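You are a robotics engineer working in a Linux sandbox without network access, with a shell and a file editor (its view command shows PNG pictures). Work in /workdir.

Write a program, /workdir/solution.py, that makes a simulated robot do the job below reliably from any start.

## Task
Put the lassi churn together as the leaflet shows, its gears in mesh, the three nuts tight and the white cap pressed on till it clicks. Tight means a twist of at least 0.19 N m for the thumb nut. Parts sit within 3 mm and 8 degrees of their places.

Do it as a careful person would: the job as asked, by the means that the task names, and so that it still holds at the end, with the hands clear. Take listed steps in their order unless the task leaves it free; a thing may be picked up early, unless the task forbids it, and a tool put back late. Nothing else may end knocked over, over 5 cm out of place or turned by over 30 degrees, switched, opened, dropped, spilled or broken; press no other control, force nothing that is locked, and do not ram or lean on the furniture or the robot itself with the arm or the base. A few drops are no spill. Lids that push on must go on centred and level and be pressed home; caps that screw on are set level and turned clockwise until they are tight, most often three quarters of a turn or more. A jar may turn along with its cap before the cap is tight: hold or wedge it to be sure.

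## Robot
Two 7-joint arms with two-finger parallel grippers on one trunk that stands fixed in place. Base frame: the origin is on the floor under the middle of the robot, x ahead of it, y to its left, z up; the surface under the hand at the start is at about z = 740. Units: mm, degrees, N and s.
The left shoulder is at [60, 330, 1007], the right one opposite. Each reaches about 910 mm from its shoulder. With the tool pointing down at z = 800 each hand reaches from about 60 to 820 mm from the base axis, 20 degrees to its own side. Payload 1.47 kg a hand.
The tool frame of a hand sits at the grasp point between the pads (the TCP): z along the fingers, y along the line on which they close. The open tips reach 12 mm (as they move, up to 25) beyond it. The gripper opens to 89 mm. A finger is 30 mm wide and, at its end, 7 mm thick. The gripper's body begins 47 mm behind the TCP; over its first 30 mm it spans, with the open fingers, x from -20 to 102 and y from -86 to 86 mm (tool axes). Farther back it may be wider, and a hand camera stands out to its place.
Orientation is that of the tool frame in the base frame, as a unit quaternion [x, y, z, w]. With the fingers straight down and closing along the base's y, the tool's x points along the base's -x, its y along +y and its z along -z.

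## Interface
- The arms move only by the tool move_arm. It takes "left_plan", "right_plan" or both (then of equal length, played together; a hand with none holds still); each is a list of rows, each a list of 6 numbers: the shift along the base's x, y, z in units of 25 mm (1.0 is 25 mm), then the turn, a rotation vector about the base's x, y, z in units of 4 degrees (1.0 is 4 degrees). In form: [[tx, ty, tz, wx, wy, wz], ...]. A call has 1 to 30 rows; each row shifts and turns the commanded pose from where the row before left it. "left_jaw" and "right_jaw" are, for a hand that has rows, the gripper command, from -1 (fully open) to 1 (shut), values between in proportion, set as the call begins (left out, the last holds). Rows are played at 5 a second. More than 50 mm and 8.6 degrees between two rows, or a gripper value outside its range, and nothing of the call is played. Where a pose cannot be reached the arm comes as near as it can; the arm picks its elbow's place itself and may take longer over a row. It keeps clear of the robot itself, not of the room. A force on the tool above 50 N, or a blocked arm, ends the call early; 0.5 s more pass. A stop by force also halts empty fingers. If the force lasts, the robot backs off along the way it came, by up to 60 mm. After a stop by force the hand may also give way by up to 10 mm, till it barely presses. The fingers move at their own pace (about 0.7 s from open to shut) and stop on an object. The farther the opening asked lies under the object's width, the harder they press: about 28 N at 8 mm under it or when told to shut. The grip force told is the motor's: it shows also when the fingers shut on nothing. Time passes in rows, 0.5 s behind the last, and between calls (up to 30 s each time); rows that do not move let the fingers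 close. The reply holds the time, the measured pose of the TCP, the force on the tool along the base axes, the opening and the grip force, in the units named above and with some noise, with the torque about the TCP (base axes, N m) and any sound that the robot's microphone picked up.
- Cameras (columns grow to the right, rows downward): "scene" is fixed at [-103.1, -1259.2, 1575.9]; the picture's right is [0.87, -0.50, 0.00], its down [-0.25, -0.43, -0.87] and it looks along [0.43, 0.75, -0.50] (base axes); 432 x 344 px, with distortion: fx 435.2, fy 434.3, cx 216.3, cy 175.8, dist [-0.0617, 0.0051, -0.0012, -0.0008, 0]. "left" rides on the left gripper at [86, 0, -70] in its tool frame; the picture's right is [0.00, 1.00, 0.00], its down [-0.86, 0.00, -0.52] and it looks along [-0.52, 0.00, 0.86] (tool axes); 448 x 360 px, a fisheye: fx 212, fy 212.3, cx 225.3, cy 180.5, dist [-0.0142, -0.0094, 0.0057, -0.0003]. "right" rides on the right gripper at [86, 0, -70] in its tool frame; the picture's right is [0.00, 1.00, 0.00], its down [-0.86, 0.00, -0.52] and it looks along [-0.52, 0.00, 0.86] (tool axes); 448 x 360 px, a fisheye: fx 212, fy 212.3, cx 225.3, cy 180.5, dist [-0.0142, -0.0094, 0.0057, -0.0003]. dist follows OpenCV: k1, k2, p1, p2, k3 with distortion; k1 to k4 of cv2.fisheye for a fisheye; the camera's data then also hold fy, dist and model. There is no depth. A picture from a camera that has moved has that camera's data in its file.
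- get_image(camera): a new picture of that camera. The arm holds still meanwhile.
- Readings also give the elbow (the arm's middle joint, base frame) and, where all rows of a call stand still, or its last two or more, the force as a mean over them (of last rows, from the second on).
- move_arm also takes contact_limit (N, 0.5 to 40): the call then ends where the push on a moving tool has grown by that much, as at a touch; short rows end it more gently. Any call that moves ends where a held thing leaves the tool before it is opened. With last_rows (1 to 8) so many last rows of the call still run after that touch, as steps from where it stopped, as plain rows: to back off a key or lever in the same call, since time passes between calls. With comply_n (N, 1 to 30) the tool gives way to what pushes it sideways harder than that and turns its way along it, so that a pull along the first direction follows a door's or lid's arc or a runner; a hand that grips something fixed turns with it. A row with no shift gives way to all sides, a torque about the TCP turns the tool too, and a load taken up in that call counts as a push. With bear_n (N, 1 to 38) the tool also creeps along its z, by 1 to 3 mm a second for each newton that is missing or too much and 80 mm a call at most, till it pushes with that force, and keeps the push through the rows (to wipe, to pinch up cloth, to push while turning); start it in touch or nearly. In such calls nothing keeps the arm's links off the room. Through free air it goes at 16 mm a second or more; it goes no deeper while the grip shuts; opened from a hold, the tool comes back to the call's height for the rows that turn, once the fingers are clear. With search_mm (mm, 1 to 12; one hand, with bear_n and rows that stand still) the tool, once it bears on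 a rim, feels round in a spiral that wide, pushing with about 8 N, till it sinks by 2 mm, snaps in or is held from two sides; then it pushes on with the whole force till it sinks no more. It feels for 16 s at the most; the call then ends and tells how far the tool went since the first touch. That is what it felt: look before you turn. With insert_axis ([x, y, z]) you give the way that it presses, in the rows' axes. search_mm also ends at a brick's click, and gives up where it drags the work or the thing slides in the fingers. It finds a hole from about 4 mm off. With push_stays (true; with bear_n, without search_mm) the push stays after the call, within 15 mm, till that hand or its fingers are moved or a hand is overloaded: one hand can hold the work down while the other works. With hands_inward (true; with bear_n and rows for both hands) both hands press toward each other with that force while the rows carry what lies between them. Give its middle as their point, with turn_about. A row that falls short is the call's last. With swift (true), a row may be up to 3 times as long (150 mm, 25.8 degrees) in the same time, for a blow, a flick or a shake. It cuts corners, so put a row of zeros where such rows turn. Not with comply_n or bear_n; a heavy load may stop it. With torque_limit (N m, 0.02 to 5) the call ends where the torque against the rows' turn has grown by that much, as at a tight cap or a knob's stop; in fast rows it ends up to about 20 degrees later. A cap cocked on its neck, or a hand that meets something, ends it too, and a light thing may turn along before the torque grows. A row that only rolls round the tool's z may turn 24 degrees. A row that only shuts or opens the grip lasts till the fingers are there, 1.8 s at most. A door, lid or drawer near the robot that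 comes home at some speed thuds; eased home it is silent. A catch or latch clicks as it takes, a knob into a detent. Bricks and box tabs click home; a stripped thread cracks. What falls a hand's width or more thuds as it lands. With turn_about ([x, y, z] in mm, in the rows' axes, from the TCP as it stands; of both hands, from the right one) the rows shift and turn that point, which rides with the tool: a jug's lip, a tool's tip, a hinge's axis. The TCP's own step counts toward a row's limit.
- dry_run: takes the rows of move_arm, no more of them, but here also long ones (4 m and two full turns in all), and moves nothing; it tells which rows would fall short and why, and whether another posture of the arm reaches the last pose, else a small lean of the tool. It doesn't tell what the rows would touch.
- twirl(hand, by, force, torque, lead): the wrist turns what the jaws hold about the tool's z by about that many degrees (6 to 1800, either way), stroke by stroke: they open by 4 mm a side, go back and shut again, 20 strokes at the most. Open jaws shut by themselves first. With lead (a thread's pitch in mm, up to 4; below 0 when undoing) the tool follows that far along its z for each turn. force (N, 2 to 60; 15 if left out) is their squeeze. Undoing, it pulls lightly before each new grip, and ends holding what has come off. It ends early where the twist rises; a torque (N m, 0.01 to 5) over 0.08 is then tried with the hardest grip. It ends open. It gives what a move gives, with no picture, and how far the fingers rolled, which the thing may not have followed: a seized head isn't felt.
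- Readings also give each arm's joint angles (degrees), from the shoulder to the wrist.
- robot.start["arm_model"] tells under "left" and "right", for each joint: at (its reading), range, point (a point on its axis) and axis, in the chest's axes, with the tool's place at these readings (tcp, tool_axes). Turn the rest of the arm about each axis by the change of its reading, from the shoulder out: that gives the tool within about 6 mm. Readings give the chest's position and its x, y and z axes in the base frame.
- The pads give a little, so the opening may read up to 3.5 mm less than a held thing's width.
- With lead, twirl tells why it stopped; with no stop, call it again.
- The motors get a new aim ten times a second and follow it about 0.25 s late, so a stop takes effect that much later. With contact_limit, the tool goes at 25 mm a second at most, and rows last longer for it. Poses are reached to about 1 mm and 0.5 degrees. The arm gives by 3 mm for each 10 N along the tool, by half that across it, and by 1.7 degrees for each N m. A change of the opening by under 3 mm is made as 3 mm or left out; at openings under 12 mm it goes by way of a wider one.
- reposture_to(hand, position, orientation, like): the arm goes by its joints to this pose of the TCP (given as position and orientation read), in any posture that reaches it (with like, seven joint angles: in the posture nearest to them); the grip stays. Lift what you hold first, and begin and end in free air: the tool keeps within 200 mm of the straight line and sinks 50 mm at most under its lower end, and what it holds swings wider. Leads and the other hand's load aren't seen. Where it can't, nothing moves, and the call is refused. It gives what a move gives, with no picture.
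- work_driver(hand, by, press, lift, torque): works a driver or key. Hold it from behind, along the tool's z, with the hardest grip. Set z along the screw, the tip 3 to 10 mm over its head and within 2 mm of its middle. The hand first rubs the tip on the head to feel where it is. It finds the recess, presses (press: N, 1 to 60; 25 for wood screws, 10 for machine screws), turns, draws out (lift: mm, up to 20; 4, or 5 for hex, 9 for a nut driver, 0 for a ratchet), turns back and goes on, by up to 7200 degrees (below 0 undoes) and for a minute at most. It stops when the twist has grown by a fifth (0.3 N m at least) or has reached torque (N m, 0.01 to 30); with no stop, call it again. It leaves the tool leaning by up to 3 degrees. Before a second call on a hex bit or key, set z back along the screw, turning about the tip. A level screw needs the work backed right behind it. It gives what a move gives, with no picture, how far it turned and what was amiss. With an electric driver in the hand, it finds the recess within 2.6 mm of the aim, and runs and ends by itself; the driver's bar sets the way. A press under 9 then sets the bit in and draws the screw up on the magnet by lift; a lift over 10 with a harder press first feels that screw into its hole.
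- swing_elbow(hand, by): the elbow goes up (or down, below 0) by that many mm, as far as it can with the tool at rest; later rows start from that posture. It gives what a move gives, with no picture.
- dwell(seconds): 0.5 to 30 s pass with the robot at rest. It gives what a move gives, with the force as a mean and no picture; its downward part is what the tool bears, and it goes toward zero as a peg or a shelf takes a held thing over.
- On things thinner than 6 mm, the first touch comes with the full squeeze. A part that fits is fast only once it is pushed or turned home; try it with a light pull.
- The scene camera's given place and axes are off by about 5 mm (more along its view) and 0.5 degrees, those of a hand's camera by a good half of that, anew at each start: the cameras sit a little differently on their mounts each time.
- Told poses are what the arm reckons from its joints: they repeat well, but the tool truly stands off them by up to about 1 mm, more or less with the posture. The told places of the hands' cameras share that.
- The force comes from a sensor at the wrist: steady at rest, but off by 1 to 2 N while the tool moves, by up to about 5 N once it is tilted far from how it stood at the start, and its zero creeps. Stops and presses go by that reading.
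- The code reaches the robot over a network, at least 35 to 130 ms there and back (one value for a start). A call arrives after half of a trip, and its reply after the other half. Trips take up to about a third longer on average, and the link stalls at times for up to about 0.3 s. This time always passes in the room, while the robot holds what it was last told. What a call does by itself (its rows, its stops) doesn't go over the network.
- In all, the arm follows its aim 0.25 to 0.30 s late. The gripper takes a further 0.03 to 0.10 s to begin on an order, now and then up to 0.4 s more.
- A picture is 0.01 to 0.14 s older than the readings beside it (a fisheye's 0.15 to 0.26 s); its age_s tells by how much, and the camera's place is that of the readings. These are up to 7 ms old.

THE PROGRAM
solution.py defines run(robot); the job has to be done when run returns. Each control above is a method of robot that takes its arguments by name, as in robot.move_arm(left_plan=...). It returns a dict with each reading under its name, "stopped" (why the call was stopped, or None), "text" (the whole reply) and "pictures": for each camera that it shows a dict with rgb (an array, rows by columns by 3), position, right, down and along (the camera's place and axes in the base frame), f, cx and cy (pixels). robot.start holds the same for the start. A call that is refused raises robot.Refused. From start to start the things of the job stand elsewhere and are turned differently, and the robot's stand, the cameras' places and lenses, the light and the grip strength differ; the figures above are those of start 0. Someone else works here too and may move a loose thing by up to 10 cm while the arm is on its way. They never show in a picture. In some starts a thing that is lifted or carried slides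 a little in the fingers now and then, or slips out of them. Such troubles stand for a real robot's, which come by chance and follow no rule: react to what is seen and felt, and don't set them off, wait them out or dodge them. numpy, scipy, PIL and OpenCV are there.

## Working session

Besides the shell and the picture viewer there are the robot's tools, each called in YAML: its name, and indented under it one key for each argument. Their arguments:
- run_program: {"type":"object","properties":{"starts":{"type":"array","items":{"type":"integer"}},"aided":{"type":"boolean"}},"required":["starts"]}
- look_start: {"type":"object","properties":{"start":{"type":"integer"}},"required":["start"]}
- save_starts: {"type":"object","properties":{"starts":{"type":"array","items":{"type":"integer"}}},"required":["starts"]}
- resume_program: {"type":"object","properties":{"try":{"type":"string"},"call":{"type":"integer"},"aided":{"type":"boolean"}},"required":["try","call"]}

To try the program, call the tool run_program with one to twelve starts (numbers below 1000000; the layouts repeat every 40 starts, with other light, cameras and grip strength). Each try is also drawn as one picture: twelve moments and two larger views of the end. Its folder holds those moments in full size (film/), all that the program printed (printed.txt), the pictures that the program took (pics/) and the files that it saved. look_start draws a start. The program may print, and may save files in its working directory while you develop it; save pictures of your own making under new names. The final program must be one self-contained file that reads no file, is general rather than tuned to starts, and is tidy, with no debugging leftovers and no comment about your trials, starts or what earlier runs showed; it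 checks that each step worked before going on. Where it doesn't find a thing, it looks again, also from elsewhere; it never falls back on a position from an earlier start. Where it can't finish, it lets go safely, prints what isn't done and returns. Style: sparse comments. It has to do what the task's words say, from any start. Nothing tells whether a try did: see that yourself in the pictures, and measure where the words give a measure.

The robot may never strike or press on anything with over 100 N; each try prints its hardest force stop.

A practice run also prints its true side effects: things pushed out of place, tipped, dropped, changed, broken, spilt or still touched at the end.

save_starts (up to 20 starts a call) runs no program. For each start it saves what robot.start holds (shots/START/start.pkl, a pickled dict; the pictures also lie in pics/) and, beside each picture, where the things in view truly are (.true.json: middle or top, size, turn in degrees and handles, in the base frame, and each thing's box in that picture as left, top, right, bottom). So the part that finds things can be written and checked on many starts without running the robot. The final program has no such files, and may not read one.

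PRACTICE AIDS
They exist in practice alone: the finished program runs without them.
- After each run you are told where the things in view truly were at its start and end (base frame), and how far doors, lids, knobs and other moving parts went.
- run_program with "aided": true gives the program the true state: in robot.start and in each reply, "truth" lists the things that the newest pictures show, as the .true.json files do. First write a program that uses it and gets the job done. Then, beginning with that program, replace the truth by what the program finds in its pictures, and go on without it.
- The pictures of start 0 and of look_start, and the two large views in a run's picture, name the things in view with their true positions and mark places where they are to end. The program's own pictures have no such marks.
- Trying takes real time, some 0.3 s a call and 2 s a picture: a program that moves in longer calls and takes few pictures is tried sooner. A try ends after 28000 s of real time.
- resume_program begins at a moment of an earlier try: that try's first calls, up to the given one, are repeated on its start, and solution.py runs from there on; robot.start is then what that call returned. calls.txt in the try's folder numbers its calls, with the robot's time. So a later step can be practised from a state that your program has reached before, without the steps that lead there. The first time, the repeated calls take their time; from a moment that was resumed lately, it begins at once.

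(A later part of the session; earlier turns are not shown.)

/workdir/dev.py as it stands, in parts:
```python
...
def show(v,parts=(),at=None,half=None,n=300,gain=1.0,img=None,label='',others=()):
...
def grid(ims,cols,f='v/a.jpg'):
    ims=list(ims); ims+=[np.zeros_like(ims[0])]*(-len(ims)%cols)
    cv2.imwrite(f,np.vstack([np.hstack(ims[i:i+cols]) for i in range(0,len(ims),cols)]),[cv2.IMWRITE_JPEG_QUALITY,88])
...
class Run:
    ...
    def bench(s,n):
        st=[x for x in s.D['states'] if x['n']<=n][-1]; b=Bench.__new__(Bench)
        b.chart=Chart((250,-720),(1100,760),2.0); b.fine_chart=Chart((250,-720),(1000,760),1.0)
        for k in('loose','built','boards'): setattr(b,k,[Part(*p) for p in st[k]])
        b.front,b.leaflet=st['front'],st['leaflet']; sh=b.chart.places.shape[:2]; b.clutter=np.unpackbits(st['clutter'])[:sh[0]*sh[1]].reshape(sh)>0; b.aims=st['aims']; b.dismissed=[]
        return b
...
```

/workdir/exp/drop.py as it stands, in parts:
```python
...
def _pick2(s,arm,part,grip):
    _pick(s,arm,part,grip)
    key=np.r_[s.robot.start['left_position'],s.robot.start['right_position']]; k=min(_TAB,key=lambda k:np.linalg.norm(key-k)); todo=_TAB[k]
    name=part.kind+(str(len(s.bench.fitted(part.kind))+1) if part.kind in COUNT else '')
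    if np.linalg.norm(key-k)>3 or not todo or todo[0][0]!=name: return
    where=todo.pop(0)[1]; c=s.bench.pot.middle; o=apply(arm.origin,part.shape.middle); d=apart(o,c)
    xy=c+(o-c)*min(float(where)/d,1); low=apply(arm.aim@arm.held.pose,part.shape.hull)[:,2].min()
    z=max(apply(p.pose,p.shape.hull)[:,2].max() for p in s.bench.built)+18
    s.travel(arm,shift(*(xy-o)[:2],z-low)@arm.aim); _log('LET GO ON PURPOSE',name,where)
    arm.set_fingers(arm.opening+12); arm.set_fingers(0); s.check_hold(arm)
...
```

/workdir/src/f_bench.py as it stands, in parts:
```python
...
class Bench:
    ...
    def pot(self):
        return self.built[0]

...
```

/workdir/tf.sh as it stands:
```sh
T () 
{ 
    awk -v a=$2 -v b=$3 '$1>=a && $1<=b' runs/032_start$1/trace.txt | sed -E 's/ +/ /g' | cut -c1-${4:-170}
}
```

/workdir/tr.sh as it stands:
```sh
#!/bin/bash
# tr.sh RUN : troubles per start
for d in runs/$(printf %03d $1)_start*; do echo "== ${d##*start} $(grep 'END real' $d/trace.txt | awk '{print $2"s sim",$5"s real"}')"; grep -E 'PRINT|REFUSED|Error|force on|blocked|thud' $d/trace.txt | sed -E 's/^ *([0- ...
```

```bash
cd /workdir; sed -i 's/031/032/' tf.sh; cp -r runs/032_start* /tmp/ 2>/dev/null; ./tr.sh 32 | cut -c1-150 | grep -v move_arm; grep -H "ON PURPOSE" runs/032_*/trace.txt | sed -E 's/ +/ /g; s#runs/032_start##; s#/trace.txt##; s/LET GO ON PURPOSE//' | tr '\n' ';'
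python - <<'E'
from dev import *
ims=[]
for s in (16,23,28,34,30,31,39,22):
    R=Run(f'32:{s}'); L=[l for l in open(R.d+'/trace.txt') if 'slipped out' in l]; n0=int(L[-1].split()[0])
    if s==31: n0=int(L[0].split()[0])
    ns=[n for n in R.meta if n>n0][:2]; b=R.bench(n0)
    for n in ns: ims.append(show(R[n],[],b.pot.middle+[0,0,20],130 if s not in(34,23) else 260,330,label=f'{s} v{n}'))
grid(ims,4)
E
```

```text
== 16 2016s sim 3603s real
  170 star: the star is no longer where it was
  280 small gear: the small gear slipped out of the fingers
  305 small gear: the small gear slipped out of the fingers
  518 spacer: the spacer slipped out of the fingers
  676 nut: the nut slipped out of the fingers x2
  1095 cap: the cap slipped out of the fingers
  1226 cap: the cap is not to be seen
  1226 Stopped: the cap could not be fitted
  1228 
== 19 1596s sim 3620s real
  303 middle gear: the middle gear slipped out of the fingers
  400 spacer: the right arm finds no way
  651 nut: the nut slipped out of the fingers
  834 crank: the crank slipped out of the fingers
  974 The churn is put together.
== 22 660s sim 927s real
  202 star: the star slipped out of the fingers
  355 star: the star is not to be seen
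  355 Stopped: the star could not be fitted
  357 
== 23 1082s sim 1514s real
  372 large gear: the large gear slipped out of the fingers
  499 spacer: the spacer slipped out of the fingers
  528 spacer: the fingers missed the spacer
  575 spacer: there is no way to take the spacer
  626 spacer: the fingers missed the spacer
  673 spacer: the spacer is not to be seen
  673 Stopped: the spacer could not be fitted
  675 
== 28 1368s sim 2455s real
  232 deck: the deck has slid in the fingers
  306 small gear: the small gear slipped out of the fingers
  493 middle gear: the middle gear does not go on
  725 cover: the cover slipped out of the fingers
  740 cover: there is no way to take the cover
  859 cover: the cover is not to be seen
  859 Stopped: the cover could not be fitted
  861 
== 30 609s sim 1238s real
  65 shaft: the shaft slipped out of the fingers
  245 shaft: the shaft is not to be seen
  245 Stopped: the shaft could not be fitted
  247 
== 31 2783s sim 3973s real
  101 star: the star slipped out of the fingers
  812 star: the shaft slipped out of the fingers
  837 shaft: the fingers missed the shaft
  854 shaft: there is no way to take the shaft
  869 shaft: the fingers do not get round the shaft
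  893 shaft: the fingers missed the shaft
  910 shaft: the fingers do not get round the shaft x2
  1239 star: the star is not to be seen
  1239 Stopped: the star could not be fitted
  1241 
== 34 661s sim 914s real
  235 deck: the deck slipped out of the fingers
  360 deck: the deck is not to be seen
  360 Stopped: the deck could not be fitted
  362 
== 36 2045s sim 3981s real
  337 small gear: the small gear slipped out of the fingers
  511 spacer: the right arm finds no way
  572 spacer: the spacer slipped out of the fingers
  850 nut: the nut slipped out of the fingers
  1086 crank: the crank slipped out of the fingers
  1162 cap: the cap slipped out of the fingers
  1238 The churn is put together.
== 39 1289s sim 1695s real
  144 sleeve: the sleeve slipped out of the fingers
  190 sleeve: the sleeve is no longer where it was x2
  427 small gear: the small gear slipped out of the fingers
  666 cover: the cover slipped out of the fingers
  791 cover: the cover is not to be seen
  791 Stopped: the cover could not be fitted
  793 
16: 277 430  small gear 30;16: 515 806  spacer2 45;16: 673 1035  nut1 60;16:1092 1769  cap 40;19: 300 463  middle gear 40;19: 648 1020  nut2 30;19: 831 1359  crank 50;22: 199 320  star2 45;23: 369 583  large gear 50;23: 496 766  spacer3 60;28: 303 471  small gear 60;28: 722 1105  cover 50;30: 62 106  shaft 10;31: 98 170  star1 30;34: 232 377  deck 150;36: 334 550  small gear 130;36: 569 907  spacer2 35;36: 847 1370  nut2 70;36:1083 1789  crank 130;36:1159 1919  cap 130;39: 141 234  sleeve 35;39: 663 1058  cover 20;
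```

View /workdir/v/a.jpg

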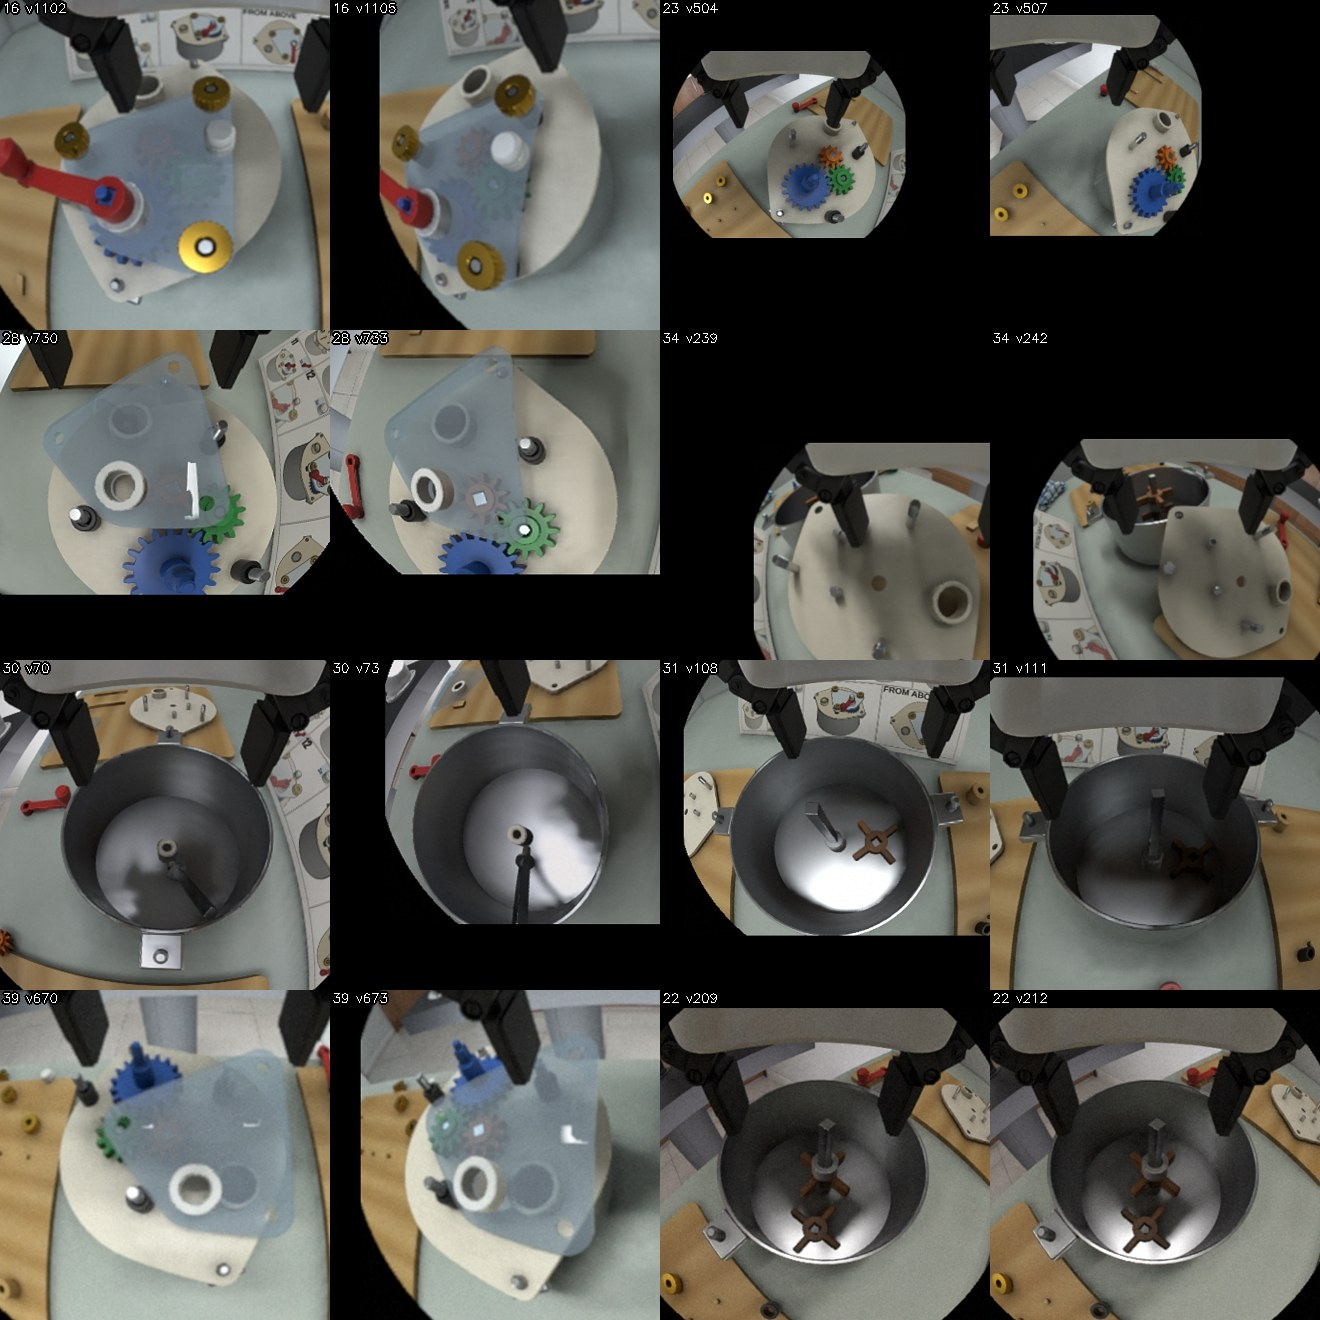

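```bash
cd /workdir; ls; wc -l src/*.py; cat build.sh; cat src/j_job.py
```

```text
__pycache__
bak_031
both.sh
build.sh
cad1.pkl
cad1.py
cad2.pkl
cad2.py
cad3.pkl
cad3.py
cadfit.py
cases.py
dev.py
ed.py
exp
geo.py
leaf.py
lint.py
mkdrop.py
old_calibrate.py
pics
plotD.py
reach.py
runs
shots
solution.py
src
start0
stats.py
t1.py
t_bench.py
t_crank.py
t_drop.py
t_find.py
t_plan.py
t_rec.py
t_scan.py
t_shaft.py
t_tmp.py
t_tmp2.py
t_white.py
tf.sh
tr.sh
up.py
v
   106 src/a_geom.py
   142 src/b_shape.py
    25 src/base0.py
    50 src/base1.py
    67 src/c_parts.py
   310 src/d_view.py
   309 src/e_find.py
   312 src/f_bench.py
   169 src/g_arm.py
   227 src/h_grip.py
   685 src/j_job.py
  2402 total
#!/bin/bash
# build.sh [extra files...]
cd /workdir; cat src/[a-y]_*.py "$@" > solution.py; python3 -m py_compile solution.py

# ---------------------------------------------------------------- looking, carrying and handling

MOST_SURVEYS = 6


def lookouts(arm, turn_number):
    """Tool poses for views of the arm's half of the table."""
    outside, aside = np.sign(arm.shoulder[1]), polar(135 * turn_number, 60 * bool(turn_number))
    places = (450, 470), (650, 470), (650, 250), (450, 250), (450, 30), (630, 30)
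    return [shift(*aside + [x, y * outside + 50, 960]) @ pointing((45 * (turn_number % 3) - 90) * outside) for x, y in places]


class Worker:
    """Finds, takes and puts down parts, with one arm at a time."""

    def __init__(self, robot):
        self.robot = robot
        self.arms = self.left, self.right = Arm(robot, 'left'), Arm(robot, 'right')
        self.bench = None
        self.focus = None  # where the next part is looked for first
        self.surveys = 0

    @contextlib.contextmanager
    def attempt(self, topic):
        """Reports a step that does not work out, and goes on after it."""
        try:
            yield
        except (Mishap, self.robot.Refused) as trouble:
            print(f'{topic}: {trouble}')

    def begin(self):
        for arm in sorted(self.arms, key=lambda arm: abs(arm.pose[1, 3])):
            arm.swing(arm.rest)
        views = []
        for arm in self.arms:
            for goal in lookouts(arm, 0):
                arm.move(goal, pace=45, opening=89)
                views.append(arm.look())
            arm.move(arm.rest, pace=45)
            own = [view for view in views if view.camera is arm.camera]
            calibrate(own)
            learn_colours(own)
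        self.bench = Bench(views)

    def survey(self):
        """Looks the table over again, from other places each time."""
        self.surveys += 1
        views, room = [], Room(self.bench)
        for arm in [arm for arm in self.arms if not arm.held]:
            for base in lookouts(arm, self.surveys):
                tools = [shift(z=rise) @ base for rise in (-50, -25, 0, 25)]
                tools = [tool for tool in tools if room.hand_gap(tool, 89, 16) > 50 and arm.reaches(tool)]
                if tools:
                    self.travel(arm, tools[0], None if arm.opening > 87 else 89)
                    views.append(arm.look())
        if self.surveys % 2:
            self.bench.dismissed.clear()
        self.bench.take_stock(views)
        if self.bench.wanted('shaft'):
            self.bench.seek_shaft(views)

    def park(self, *arms):
        for arm in arms:
            if np.linalg.norm(between(arm.aim, arm.rest)) > 10:
                self.carry(arm, arm.rest)

    def travel(self, arm, goal, opening=None):
        self.park(*[other for other in self.arms if other is not arm])
        self.carry(arm, goal, opening)

    def carry(self, arm, goal, opening=None):
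        far = apart(arm.aim[:3, 3], goal[:3, 3]) > 170
        route = plan_route(Room(self.bench), arm, goal, {arm.opening, opening or arm.opening}, 900 if far else TABLE)
        stopped = arm.move(*route, pace=42)
        if not stopped and (far or abs(arm.joints - arm.posture(route[-1], roll_room=1)).max() > 20):
            stopped = arm.swing(route[-1])
        if not stopped and opening is not None:
            arm.set_fingers(opening)
        if not stopped and np.linalg.norm(between(arm.aim, goal)) > 0.1:
            stopped = arm.move(goal, pace=20)
        self.check_hold(arm)
        if stopped or np.linalg.norm(between(arm.pose, goal)) > 6:
            arm.bar(goal)
            arm.back_off()
            raise Mishap(f'the {arm.side} arm was held up on its way')

    def check_hold(self, arm):
        if arm.held and arm.opening < max(arm.grip.width - 6, arm.grip.width / 2):
            part, arm.held = Part(arm.held.kind, arm.pose @ arm.held.pose), None
            arm.set_fingers(arm.grip.width)
            self.miss(part)
            raise Slip(f'the {part.kind} slipped out of the fingers')

    def miss(self, part):
        """Notes where to look first for a part that has got away."""
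        self.focus = np.r_[part.middle[:2], self.bench.ground(part.middle)]
        self.bench.dismissed.clear()
        self.bench.suspect(part.kind, self.focus)

    def look_at(self, arm, bases, points, others=()):
        """Two views of some points from different sides, taken near one of the tool poses `bases`."""
        room, opening = Room(self.bench), arm.opening if arm.held else 89
        steps = np.array(list(itertools.product((-120, -60, -30, 0, 30, 60), (-120, -75, -45, 0, 45, 75, 120), (0, 30, 65, 110))))
        tools = np.array([shift(*step) @ base for base in bases for step in apply(turn(z=heading_of(base)), steps)])
        costs = np.add.outer([0.001 * np.linalg.norm(between(arm.aim, base)[3:]) + 1 + base[2, 2] for base in bases],
                             np.linalg.norm(steps * [0.003, 0.002, 0.004], axis=1)).ravel()
        usable = arm.may_reach(tools)
        usable[usable] = room.hand_gap(tools[usable], opening, 16, arm.held) > 14.5
        trials = []
        for k in itertools.islice((k for k in np.argsort(costs) if usable[k] and arm.reaches(tools[k])), 150):
            sight = arm.sight.moved(tools[k], opening, arm.held)
            line = sight.pose[:3, 3] - points.mean(axis=0)
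            trials.append((tools[k], 1.5 * sight.shows(points, others, 3).mean() - costs[k] - 0.001 * np.linalg.norm(line), unit(line)))
        if not trials:
            raise Mishap(f'the {arm.side} arm has no view of {points.mean(axis=0).round()}')
        first, _, line = best_of(trials)
        second, _ = best_of((tool, merit + min(np.linalg.norm(other - line), 0.55) + tool[:3, 0] @ first[:3, 0])
                            for tool, merit, other in trials)
        views = []
        for tool in sorted((first, second), key=lambda tool: apart(tool[:3, 3], arm.aim[:3, 3])):
            self.travel(arm, tool, None if arm.opening > opening - 2 else opening)
            views.append(arm.look())
        return views

    def nearest_arms(self, point):
        """The empty hands, the handiest first."""
        return sorted((arm for arm in self.arms if not arm.held), key=lambda arm: max(apart(arm.shoulder, point), 560)
                      + 0.1 * apart(arm.shoulder, point) - 40 * (apart(arm.aim[:3, 3], point) < 150))

    def inspect(self, part):
        """Looks closely at a loose part and brings the bench up to date; looks again if it lay well aside."""
        bench = self.bench
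        for _ in range(2):
            middle = part.middle
            girth = 55 if not part.sure and apart(middle, bench.pot.middle) < 1 else part.shape.girth
            bases = [shift(*middle[:2], max(middle[2] + 55, 830) + 30 * bench.in_pot(middle)) @ pointing(heading, pitch) @ shift(-15)
                     for heading in range(0, 360, 45) for pitch in (0, -25)]
            around = np.r_[middle + polar(ANY_WAY, girth + 12), apply(part.pose, part.shape.bulk[:24])]
            bench.measure(part, self.look_at(self.nearest_arms(middle)[0], bases, around, bench.built[:5]))
            if part not in bench.loose or apart(part.middle, middle) < 25:
                return

    def locate(self, kind):
        bench = self.bench
        while self.surveys < MOST_SURVEYS:
            hideouts = [apply(bench.pot.pose, FLOOR * UP)] * (kind in ('shaft', 'star', 'sleeve'))
            for _ in range(7):
                if hideouts and not bench.candidates(kind, self.focus):
                    bench.suspect(kind, hideouts.pop())
                for part in bench.candidates(kind, self.focus)[:1]:
                    try:
                        self.inspect(part)
                    except Mishap:
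                        bench.dismiss(part)
                        raise
                    if part in bench.loose and part.kind == kind:
                        return part
            self.survey()
        raise Mishap(f'the {kind} is not to be seen')

    def take(self, arm, part, grip):
        def failure(reason):
            if np.linalg.norm(between(arm.failed_at, tool)) < 10:
                arm.bar(tool)
            arm.failed_at = tool
            return Mishap(reason)

        tool, screens, bulk = part.pose @ grip.approach, self.bench.screens(part), apply(part.pose, part.shape.bulk)
        back = way_in(tool)
        self.travel(arm, shift(*26 * back) @ tool, grip.opening)
        view = arm.look()
        shown = view.shows(bulk, screens).sum() / max(view.shows(bulk).sum(), 1)
        if shown > 0.6:
            pose, score = refit(part, [view], (3, 3, 0.1, 0.1, 0.1, 2), screens)
            if score < 0.2 or part.kind in PATCH and overlap(part.kind, pose, view) < shown * (0.1 if part.kind in WHITE else 0.4):
                raise failure(f'the {part.kind} is no longer where it was')
            tool = pose @ grip.approach
        arm.move(shift(*20 * back) @ tool)
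        if self.lower(arm, tool, pace=4) > 2.5:
            arm.move(shift(*26 * back) @ tool)
            raise failure(f'the fingers do not get round the {part.kind}')
        arm.set_fingers(0)
        if not -4.5 < arm.opening - grip.width < 3:
            if arm.opening < 2:
                self.bench.dismiss(part)
            arm.set_fingers(grip.opening)
            arm.move(shift(*26 * back) @ tool)
            raise failure(f'the fingers missed the {part.kind}')
        hold = inverse(arm.pose) @ tool
        arm.held, arm.grip = Part(part.kind, shift(hold[0, 3], 0, hold[2, 3]) @ inverse(grip.hold)), grip

    def pick_up(self, arm, part, grip):
        self.take(arm, part, grip)
        self.bench.remove(part)
        arm.origin = arm.pose @ arm.held.pose
        view = arm.look().moved(np.eye(4), arm.opening)
        pose, arm.clarity = refit(arm.held, [view], (1.5, 1.5, 0.1, 0.1, 0.1, 2 if part.kind in PERIOD else 0.1), spread=1)
        if arm.clarity > 0.2 and apart(pose @ grip.hold[:, 3], arm.held.pose @ grip.hold[:, 3]) < 2.5:
            arm.held.pose = pose
        arm.rise(28, pace=7)
        self.check_hold(arm)

    def lower(self, arm, tool, pace=2.0, force=3):
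        """Goes toward a pose till the hand touches something; tells how far above it the hand stays."""
        for _ in range(3):
            before = arm.pose[2, 3]
            if not arm.move(tool, pace=pace, contact_limit=force) or min(before - arm.pose[2, 3], arm.pose[2, 3] - tool[2, 3] - 1) < 1.5:
                break
        self.check_hold(arm)
        return arm.pose[2, 3] - tool[2, 3]

    def let_go(self, arm, spare=9):
        part = Part(arm.held.kind, arm.pose @ arm.held.pose)
        arm.held = None
        arm.set_fingers(arm.grip.width + spare)
        arm.move(shift(*24 * way_in(arm.aim)) @ arm.aim, pace=8)
        return part

    def set_down(self, arm, goal):
        tool = goal @ arm.grip.hold
        self.travel(arm, shift(z=24) @ tool)
        self.lower(arm, tool, pace=3)
        self.bench.loose.append(self.let_go(arm, 20))
        self.focus = goal[:3, 3]

    def move_aside(self, part, taker=None, shun=None, suits=lambda goal: True):
        """Stands a part on a roomy spot where the arm `taker` can take it well; tells whether a way to do so was found."""
        room = Room(self.bench, [part])
        poses = [part.pose]
        if part.kind in REVERSIBLE and tilt_of(part.pose) > 60:
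            poses.append(reversed_pose(part.kind, part.pose))
        for arm in self.nearest_arms(part.middle):
            spots = self.bench.free_spots(part, [arm.shoulder, (taker or arm).shoulder], shun)
            for pose in poses:
                part.pose = pose
                for grip in itertools.islice(grips(part, room, arm, False), 60):
                    goal = plan_setting_down(part, room, arm, grip, spots, suits)
                    if goal is not None:
                        self.pick_up(arm, part, grip)
                        self.set_down(arm, goal)
                        return True
        return False

    def unload(self, *arms):
        """Puts down whatever the hands hold, on a free spot or else where it came from."""
        for arm in arms or self.arms:
            if arm.held:
                part = Part(arm.held.kind, arm.pose @ arm.held.pose)
                spots = self.bench.free_spots(part, [arm.shoulder]) * (part.kind != 'shaft')
                goal = plan_setting_down(part, Room(self.bench), arm, arm.grip, spots)
                self.set_down(arm, arm.origin if goal is None else goal)


# ---------------------------------------------------------------- the assembly

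STEPS = ['shaft', 'star', 'sleeve', 'star', 'deck', 'small gear', 'middle gear', 'large gear',
         'spacer', 'spacer', 'spacer', 'cover', 'nut', 'nut', 'nut', 'crank', 'cap']
# How far above its seat a part meets the peg or hole that it goes on.
ENTRY = {'shaft': 20, 'deck': 18, 'small gear': 14, 'middle gear': 13, 'large gear': 13, 'spacer': 32, 'cover': 35,
         'nut': 12, 'crank': 19, 'cap': 7}
FAVOURED = {'shaft': 4, 'crank': 1}  # so many of the first seats are as the leaflet draws them
ON_SHAFT = 'star', 'sleeve', 'deck'
SHAFT_LENGTH, THREAD, PITCH = 98.0, 7.5, 1.25
TIGHT = 0.19
REACH = 688.0


def meshing(gear, kind, place):
    """The pose at a place in which a gear of this kind meshes with another."""
    way = bearing(place - gear.pose[:3, 3])
    return shift(*place) @ turn(z=way + 180 + (180 + (way - yaw_of(gear.pose)) * TEETH[gear.kind]) / TEETH[kind])


class Assembler(Worker):
    accepted_strain = REACH + 12

    def work(self):
        self.begin()
        pot = self.bench.pot
        pot.pose = min((pot.pose, pot.pose @ turn(z=180)),
                       key=lambda pose: max(self.strain(pose), REACH - 15) + 0.05 * abs(wrap(yaw_of(pose) + 90)))
        for _ in range(len(STEPS) + 8):
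            if not self.to_do():
                return
            self.see_through(self.to_do()[0])
        raise Mishap('the work keeps coming apart')

    def to_do(self):
        return STEPS[len(self.bench.built) - 1:] if self.bench else STEPS

    def see_through(self, kind):
        bench, to_do = self.bench, self.to_do()
        self.focus, self.surveys = bench.boards[0].middle, 0
        bench.dismissed, self.left.barred, self.right.barred = [], [], []
< truncated lines 358-458 >
...= [seat @ turn(z=yaw) for yaw in np.arange(0, 360, 360 / TEETH[kind])]
            return [seat for seat in seats if kind == 'middle gear' or abs(wrap(yaw_of(seat) - yaw_of(deck), 90)) <= 10]
        if kind in ('spacer', 'nut'):
            return [deck @ shift(*STUDS[count] + 20 * (kind == 'nut') * UP) @ turn(z=yaw) for yaw in ANY_WAY]
        if kind == 'cover':
            return [deck @ shift(*LARGE_PIN + 16 * UP)]
        gear = shift(*apply(deck, LARGE_PIN)) @ turn(z=yaw_of(bench.fitted('large gear')[0].pose))
        if kind == 'crank':
            seats = [gear @ shift(z=32) @ turn(z=yaw) for yaw in QUARTERS]
            return sorted(seats, key=lambda seat: abs(wrap(yaw_of(seat) - yaw_of(deck) + 90)))
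        return [gear @ shift(z=44.5) @ turn(z=yaw) for yaw in ANY_WAY]

    def entry(self, kind):
        return ENTRY.get(kind) or self.bench.fitted('shaft')[0].pose[2, 3] + SHAFT_LENGTH - self.seats(kind)[0][2, 3]

    def install(self, kind):
        """Fits the next part of this kind, or first makes it easier to take."""
        def ways(part):
            for choice in [seats[:FAVOURED[kind]], seats] if kind in FAVOURED else [seats]:
                for arm in self.nearest_arms(part.middle):
                    plan = plan_fitting(part, room, arm, choice, self.entry(kind), 4 if kind in REVERSIBLE else -5 if kind == 'shaft' else 0)
                    if plan:
                        yield arm, *plan

        part = self.locate(kind)
        seats, room = self.seats(kind), Room(self.bench, [part])
        for arm, grip, seat in ways(part):
            self.pick_up(arm, part, grip)
            return self.fit_held(arm, seat)
        fitter = min(self.arms, key=lambda arm: apart(arm.shoulder, part.middle) + 1e3 * (apart(arm.shoulder, seats[0][:3, 3]) > REACH + 10))
        if not self.move_aside(part, fitter, suits=lambda goal: kind != 'shaft' or any(ways(Part(kind, self.bench.grounded(goal))))):
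            self.make_room(part, fitter)

    def make_room(self, part, fitter):
        """Clears away what keeps the hands from a part."""
        bench = self.bench
        if bench.in_pot(part.middle) and bench.fitted('shaft'):
            return self.fish_out(part)
        if 80 < apart(part.middle, bench.pot.middle) < 160 and any(grips(part, Room(bench, [part, *bench.built]), fitter, False)):
            self.slide_pot([part.middle])
            self.inspect(part)
            if part not in bench.loose or self.move_aside(part, fitter):
                return
        for other in sorted(bench.loose, key=lambda other: apart(other.middle, part.middle) - other.shape.girth):
            if other is not part and other in bench.loose and apart(other.middle, part.middle) < 100 + other.shape.girth:
                self.inspect(other)
                if other not in bench.loose or self.move_aside(other, shun=lambda p: np.linalg.norm(p - part.middle[:2], axis=2) < 120):
                    return
        bench.dismiss(part)
        raise Mishap(f'there is no way to take the {part.kind}')

    def fish_out(self, part):
        """One hand lifts out the shaft, with what is on it, while the other takes a part from the bottom of the pot."""
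        bench, arm = self.bench, self.left
        shaft, *riders = bench.built[1:]
        self.watch_churn(arm)
        plan = plan_fitting(shaft, Room(bench, [shaft]), arm, [level(shaft.pose)], ENTRY['shaft'], 0)
        if not plan:
            raise Mishap('the shaft cannot be lifted out')
        self.pick_up(arm, shaft, plan[0])
        self.park(arm)
        for _ in range(4):
            with self.attempt(part.kind):
                if part in bench.loose:
                    self.inspect(part)
                if part in bench.loose:
                    self.move_aside(part)
        self.unload(self.right)
        if arm.held:
            self.fit_held(arm, plan[1], in_sight=not riders)
            for rider in riders:
                self.confirm(arm, Part(rider.kind, bench.built[1].pose @ inverse(level(shaft.pose)) @ rider.pose))

    def fit_held(self, arm, seat, in_sight=True):
        kind, arm.clicked = arm.held.kind, False
        try:
            for _ in range(3):
                seat = self.line_up(arm, seat, in_sight)
                if self.insert(arm, seat):
                    break
                arm.rise((shift(z=self.entry(kind) + 8) @ seat @ inverse(arm.held.pose) - arm.aim)[2, 3], pace=5)
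                self.check_hold(arm)
            else:
                raise Mishap(f'the {kind} does not go on')
        except Slip:
            # What is lost right over its seat may well have dropped onto it.
            if kind in ('nut', 'cap') or apart(self.focus, Part(kind, seat).middle) > 8:
                raise
            self.bench.loose.pop()
            arm.rise(24, pace=8)
            arm.set_fingers(45)
        else:
            if kind == 'nut':
                self.tighten(arm)
            elif kind == 'cap':
                self.press_home(arm, seat)
            else:
                if kind == 'crank':
                    self.turn_crank(arm)
                seat = shift(*seat[:3, 3]) @ turn(z=yaw_of(self.let_go(arm).pose))
        self.confirm(arm, Part(kind, seat))

    def line_up(self, arm, seat, in_sight):
        """Measures the churn and the held part with the same camera, and brings the part over its seat."""
        bench, held = self.bench, arm.held
        entry = self.entry(held.kind)
        for lift in 16, 36:
            seat = min(self.seats(held.kind), key=lambda other: abs(wrap(yaw_of(other) - yaw_of(seat))))
            points = apply(seat, np.r_[polar(ANY_WAY[::2], 7) + entry * UP, polar(ANY_WAY[::2], 14) + (entry - 12) * UP])
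            points = np.r_[points, apply(bench.pot.pose, polar(ANY_WAY[::3], 85) + RIM * UP)]
            views = self.look_at(arm, [shift(z=entry + lift) @ seat @ inverse(held.pose)], points)
            if bench.measure_churn(views):
                break
        else:
            self.unload()
            self.survey()
            raise Mishap('the churn has been moved')
        if in_sight:
            self.measure_held(arm, views)
        seat = min(self.seats(held.kind), key=lambda other: abs(wrap(yaw_of(other) - yaw_of(seat))))
        self.travel(arm, shift(*self.mouth(held.kind) + (entry + 8) * UP) @ seat @ inverse(held.pose))
        return seat

    def measure_held(self, arm, views):
        """Finds how far the held part has slid down or swung between the pads."""
        held = arm.held
        in_hand = [view.moved(np.eye(4), view.opening) for view in views[-1:]]
        pivot, down = shift(z=tip_reach(arm.opening) - 5), -arm.aim[2, :3]
        swings = (0, -6, 6) if held.shape.radius > 45 else (0,)
        twist = 3 if held.kind in PERIOD else 0.1
        slack = 0.15 + 3 * abs(down[0]), 0.5, 3, 0.1, 2 if len(swings) > 1 else 0.1, twist
        colour = None if held.kind in (*WHITE, 'deck') else held.colour
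        trials = [fit(held.shape, held.pose, in_hand, (0.15, 0.5, 0.02, 0.02, 0.02, twist), colour, reaches=(2, 1, 0.5))]
        for slide, swing in itertools.product((0, 1.5, 3, 4.5, 6, 8), swings):
            start = shift(*slide * down) @ pivot @ turn(y=swing) @ inverse(pivot) @ held.pose
            pose, score = fit(held.shape, start, in_hand, slack, colour, reaches=(2, 1, 0.5))
            if np.linalg.norm(between(held.pose, pose)[[0, 2, 4]] / [1.5, 1.5, 3]) > 1:
                trials.append((pose, score - 0.04))
        pose, score = best_of(trials)
        if score < 0.55 * arm.clarity or abs(between(held.pose, pose)[4]) > 8:
            raise Mishap(f'the {held.kind} has slid in the fingers')
        held.pose = pose

    def mouth(self, kind):
        """How far the free top of the shaft leans aside, for the parts that go over it."""
        if kind not in ON_SHAFT:
            return np.zeros(3)
        return self.bench.fitted('shaft')[0].pose[:3, 2] * [SHAFT_LENGTH, SHAFT_LENGTH, 0]

    def insert(self, arm, seat):
        """Lowers the held part onto its seat, feeling for the way where it is held up; tells whether it got there."""
        kind = arm.held.kind
        entry, rest = self.entry(kind), {'nut': THREAD, 'cap': 2}.get(kind, 0)

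        def lower_to(height, pace=2.0):
            tool = shift(z=seat[2, 3] + height - 1.5 - (arm.aim @ arm.held.pose)[2, 3]) @ arm.aim
            return self.lower(arm, tool, pace, 3 if kind in ON_SHAFT else 6) - 1.5

        def feel(width):
            arm.play(np.zeros((3, 6)), bear_n=4, search_mm=width, insert_axis=[0, 0, -1])

        def try_steps(steps, height, width=0.0):
            start = arm.aim @ arm.held.pose
            for x, y, yaw in steps:
                arm.rise(3)
                arm.move(nudged(start, [x, y, 3, 0, 0, yaw]) @ inverse(arm.held.pose))
                if width and lower_to(height) > 2.7:
                    feel(width)
                if lower_to(height) < 2.7:
                    return True
            return False

        ring = [(*polar(way, radius)[:2], 0) for radius in (1.7, 3.2) for way in np.arange(0, 350, 102 / radius)]
        if kind in ON_SHAFT:
            turns = [(0, 0, yaw) for yaw in (6, -6, 13, -13)] * (kind == 'star')
            if lower_to(entry - 5.5) > 2 and not try_steps(turns[:2] + ring + turns[2:], entry - 6.5):
                return False
            arm.move(shift(*(seat - arm.aim @ arm.held.pose)[:2, 3]) @ arm.aim, pace=1, contact_limit=3)
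            if kind != 'deck':
                return lower_to(0, pace=4) < entry - 18
        left, near = lower_to(rest), 10 if kind == 'shaft' else 2.5
        if left > near and kind != 'shaft':
            self.measure_held(arm, [arm.look()])
            left = lower_to(rest)
        for _ in range(3):
            if left < near:
                return True
            if kind in ('nut', 'cap'):
                return try_steps(ring, rest)
            if kind == 'crank' and 7 < left < 14:
                return try_steps([(0, 0, yaw) for yaw in (0, 6, -6, 0, 13, -13, 24, -24, 36, -36)], rest, 1.8)
            feel(3.5)
            before, left = left, lower_to(rest)
            if kind in TEETH and left > max(before - 2, 2.5):
                step = 7 if kind == 'small gear' else 60 / TEETH[kind]
                return try_steps([(0, 0, sense * k * step) for k in (1, 2, 3) for sense in (1, -1)], rest)
        return left < near

    def turn_crank(self, arm):
        """Turns the crank, and the gears with it, square to the deck as the leaflet draws it."""
        crank = arm.aim @ arm.held.pose
        angle = wrap(yaw_of(self.bench.fitted('deck')[0].pose) - yaw_of(crank), 90)
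        goal = crank @ turn(z=angle) @ inverse(arm.held.pose)
        if abs(angle) > 3 and Room(self.bench).hand_gap(goal, arm.opening + 9) > 0.5 and arm.reaches(goal):
            arm.move(goal, spin=3, torque_limit=0.15)

    def tighten(self, arm):
        """Runs the nut down its stud, stroke by stroke, till it bears the twist that is asked for."""
        width, turned = arm.grip.width, 0.0
        height = arm.aim[2, 3]
        arm.held = None
        try:
            for _ in range(14):
                arm.set_fingers(width + 12)
                arm.roll(arm.roll_room()[0])
                sunk = min(turned / 360 * PITCH, THREAD)
                arm.move(shift(*arm.aim[:2, 3], height - sunk) @ pointing(heading_of(arm.aim)))
                arm.set_fingers(0)
                if abs(arm.opening - width) > 3:
                    raise Mishap('the nut has come off its stud')
                before = arm.joints[6]
                resisted = arm.roll(arm.roll_room()[1], torque_limit=0.12)
                turned += abs(arm.joints[6] - before)
                if resisted and any(self.prove_tight(arm, width, TIGHT + spare) for spare in (0.03, 0.005)):
                    return
            raise Mishap('the nut does not get tight')
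        finally:
            arm.set_fingers(width + 12)
            arm.rise(24, pace=8)

    def prove_tight(self, arm, width, torque):
        arm.set_fingers(width + 12)
        arm.roll(arm.roll_room()[0])
        arm.set_fingers(0)
        if not arm.roll(90, spin=4, torque_limit=torque):
            return False
        # A stop by torque lets the wrist spring back, so the pads slip forward once more.
        arm.roll(120, spin=12)
        return True

    def press_home(self, arm, seat):
        """Presses the cap till it clicks, first as it is held, then with the shut fingers."""
        arm.play(np.zeros((6, 6)), bear_n=18)
        cap = self.let_go(arm)
        for force in 28, 38, 38:
            if not arm.clicked:
                arm.set_fingers(0)
                arm.aim = arm.pose  # a push leaves the robot's aim deeper than the tool
                top = shift(*cap.pose[:2, 3], seat[2, 3] + cap.shape.high[2] - 1 + tip_reach(0)) @ pointing(heading_of(arm.aim))
                arm.move(shift(z=10) @ top)
                self.lower(arm, top)
                arm.play(np.zeros((10, 6)), bear_n=force)
                arm.rise(32, pace=8, opening=40, rest=3)
        if not arm.clicked:
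            raise Mishap('the cap does not click')

    def confirm(self, arm, part):
        """Checks in a picture that the part sits where it should."""
        bench = self.bench
        others = bench.built[:1] if part.kind in ('shaft', 'star', 'sleeve') else bench.built[-4:]
        slack = {'shaft': (1, 1, 0.1, 2, 2, 1), 'crank': (2, 2, 0.1, 5, 5, 3)}.get(part.kind, (2, 2, 0.1, 0.1, 0.1, 3))
        if part.kind == 'crank':
            part.pose = part.pose @ turn(y=9)  # droops till the cap holds it
        views = [arm.look()]
        for _ in range(3):
            pose, score = refit(part, views, slack, others)
            coloured = part.kind not in PATCH or part.kind in WHITE or max(overlap(part.kind, pose, view) for view in views) > 0.35
            if score > 0.22 and coloured and apart(pose[:3, 3], part.pose[:3, 3]) < 4:
                if part.kind in TEETH or part.kind == 'deck':
                    part.pose = shift(*pose[:2, 3], part.pose[2, 3]) @ turn(z=yaw_of(pose))
                bench.add_to_churn(part)
                return
            views = self.look_at(arm, [shift(z=10) @ arm.aim], apply(part.pose, part.shape.bulk[:40]), bench.built[:1])
            on_pot = inverse(bench.pot.pose) @ part.pose
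            bench.measure_churn(views, True)
            part.pose = bench.pot.pose @ on_pot
        self.miss(part)
        raise Mishap(f'the {part.kind} is not on its seat')


def run(robot):
    assembler = Assembler(robot)
    with assembler.attempt('Stopped'):
        assembler.work()
    if assembler.bench:
        with assembler.attempt('Putting down'):
            assembler.unload()
        with assembler.attempt('Drawing back'):
            assembler.park(*assembler.arms)
    print(f'Not fitted: {", ".join(assembler.to_do())}.' if assembler.to_do() else 'The churn is put together.')
```

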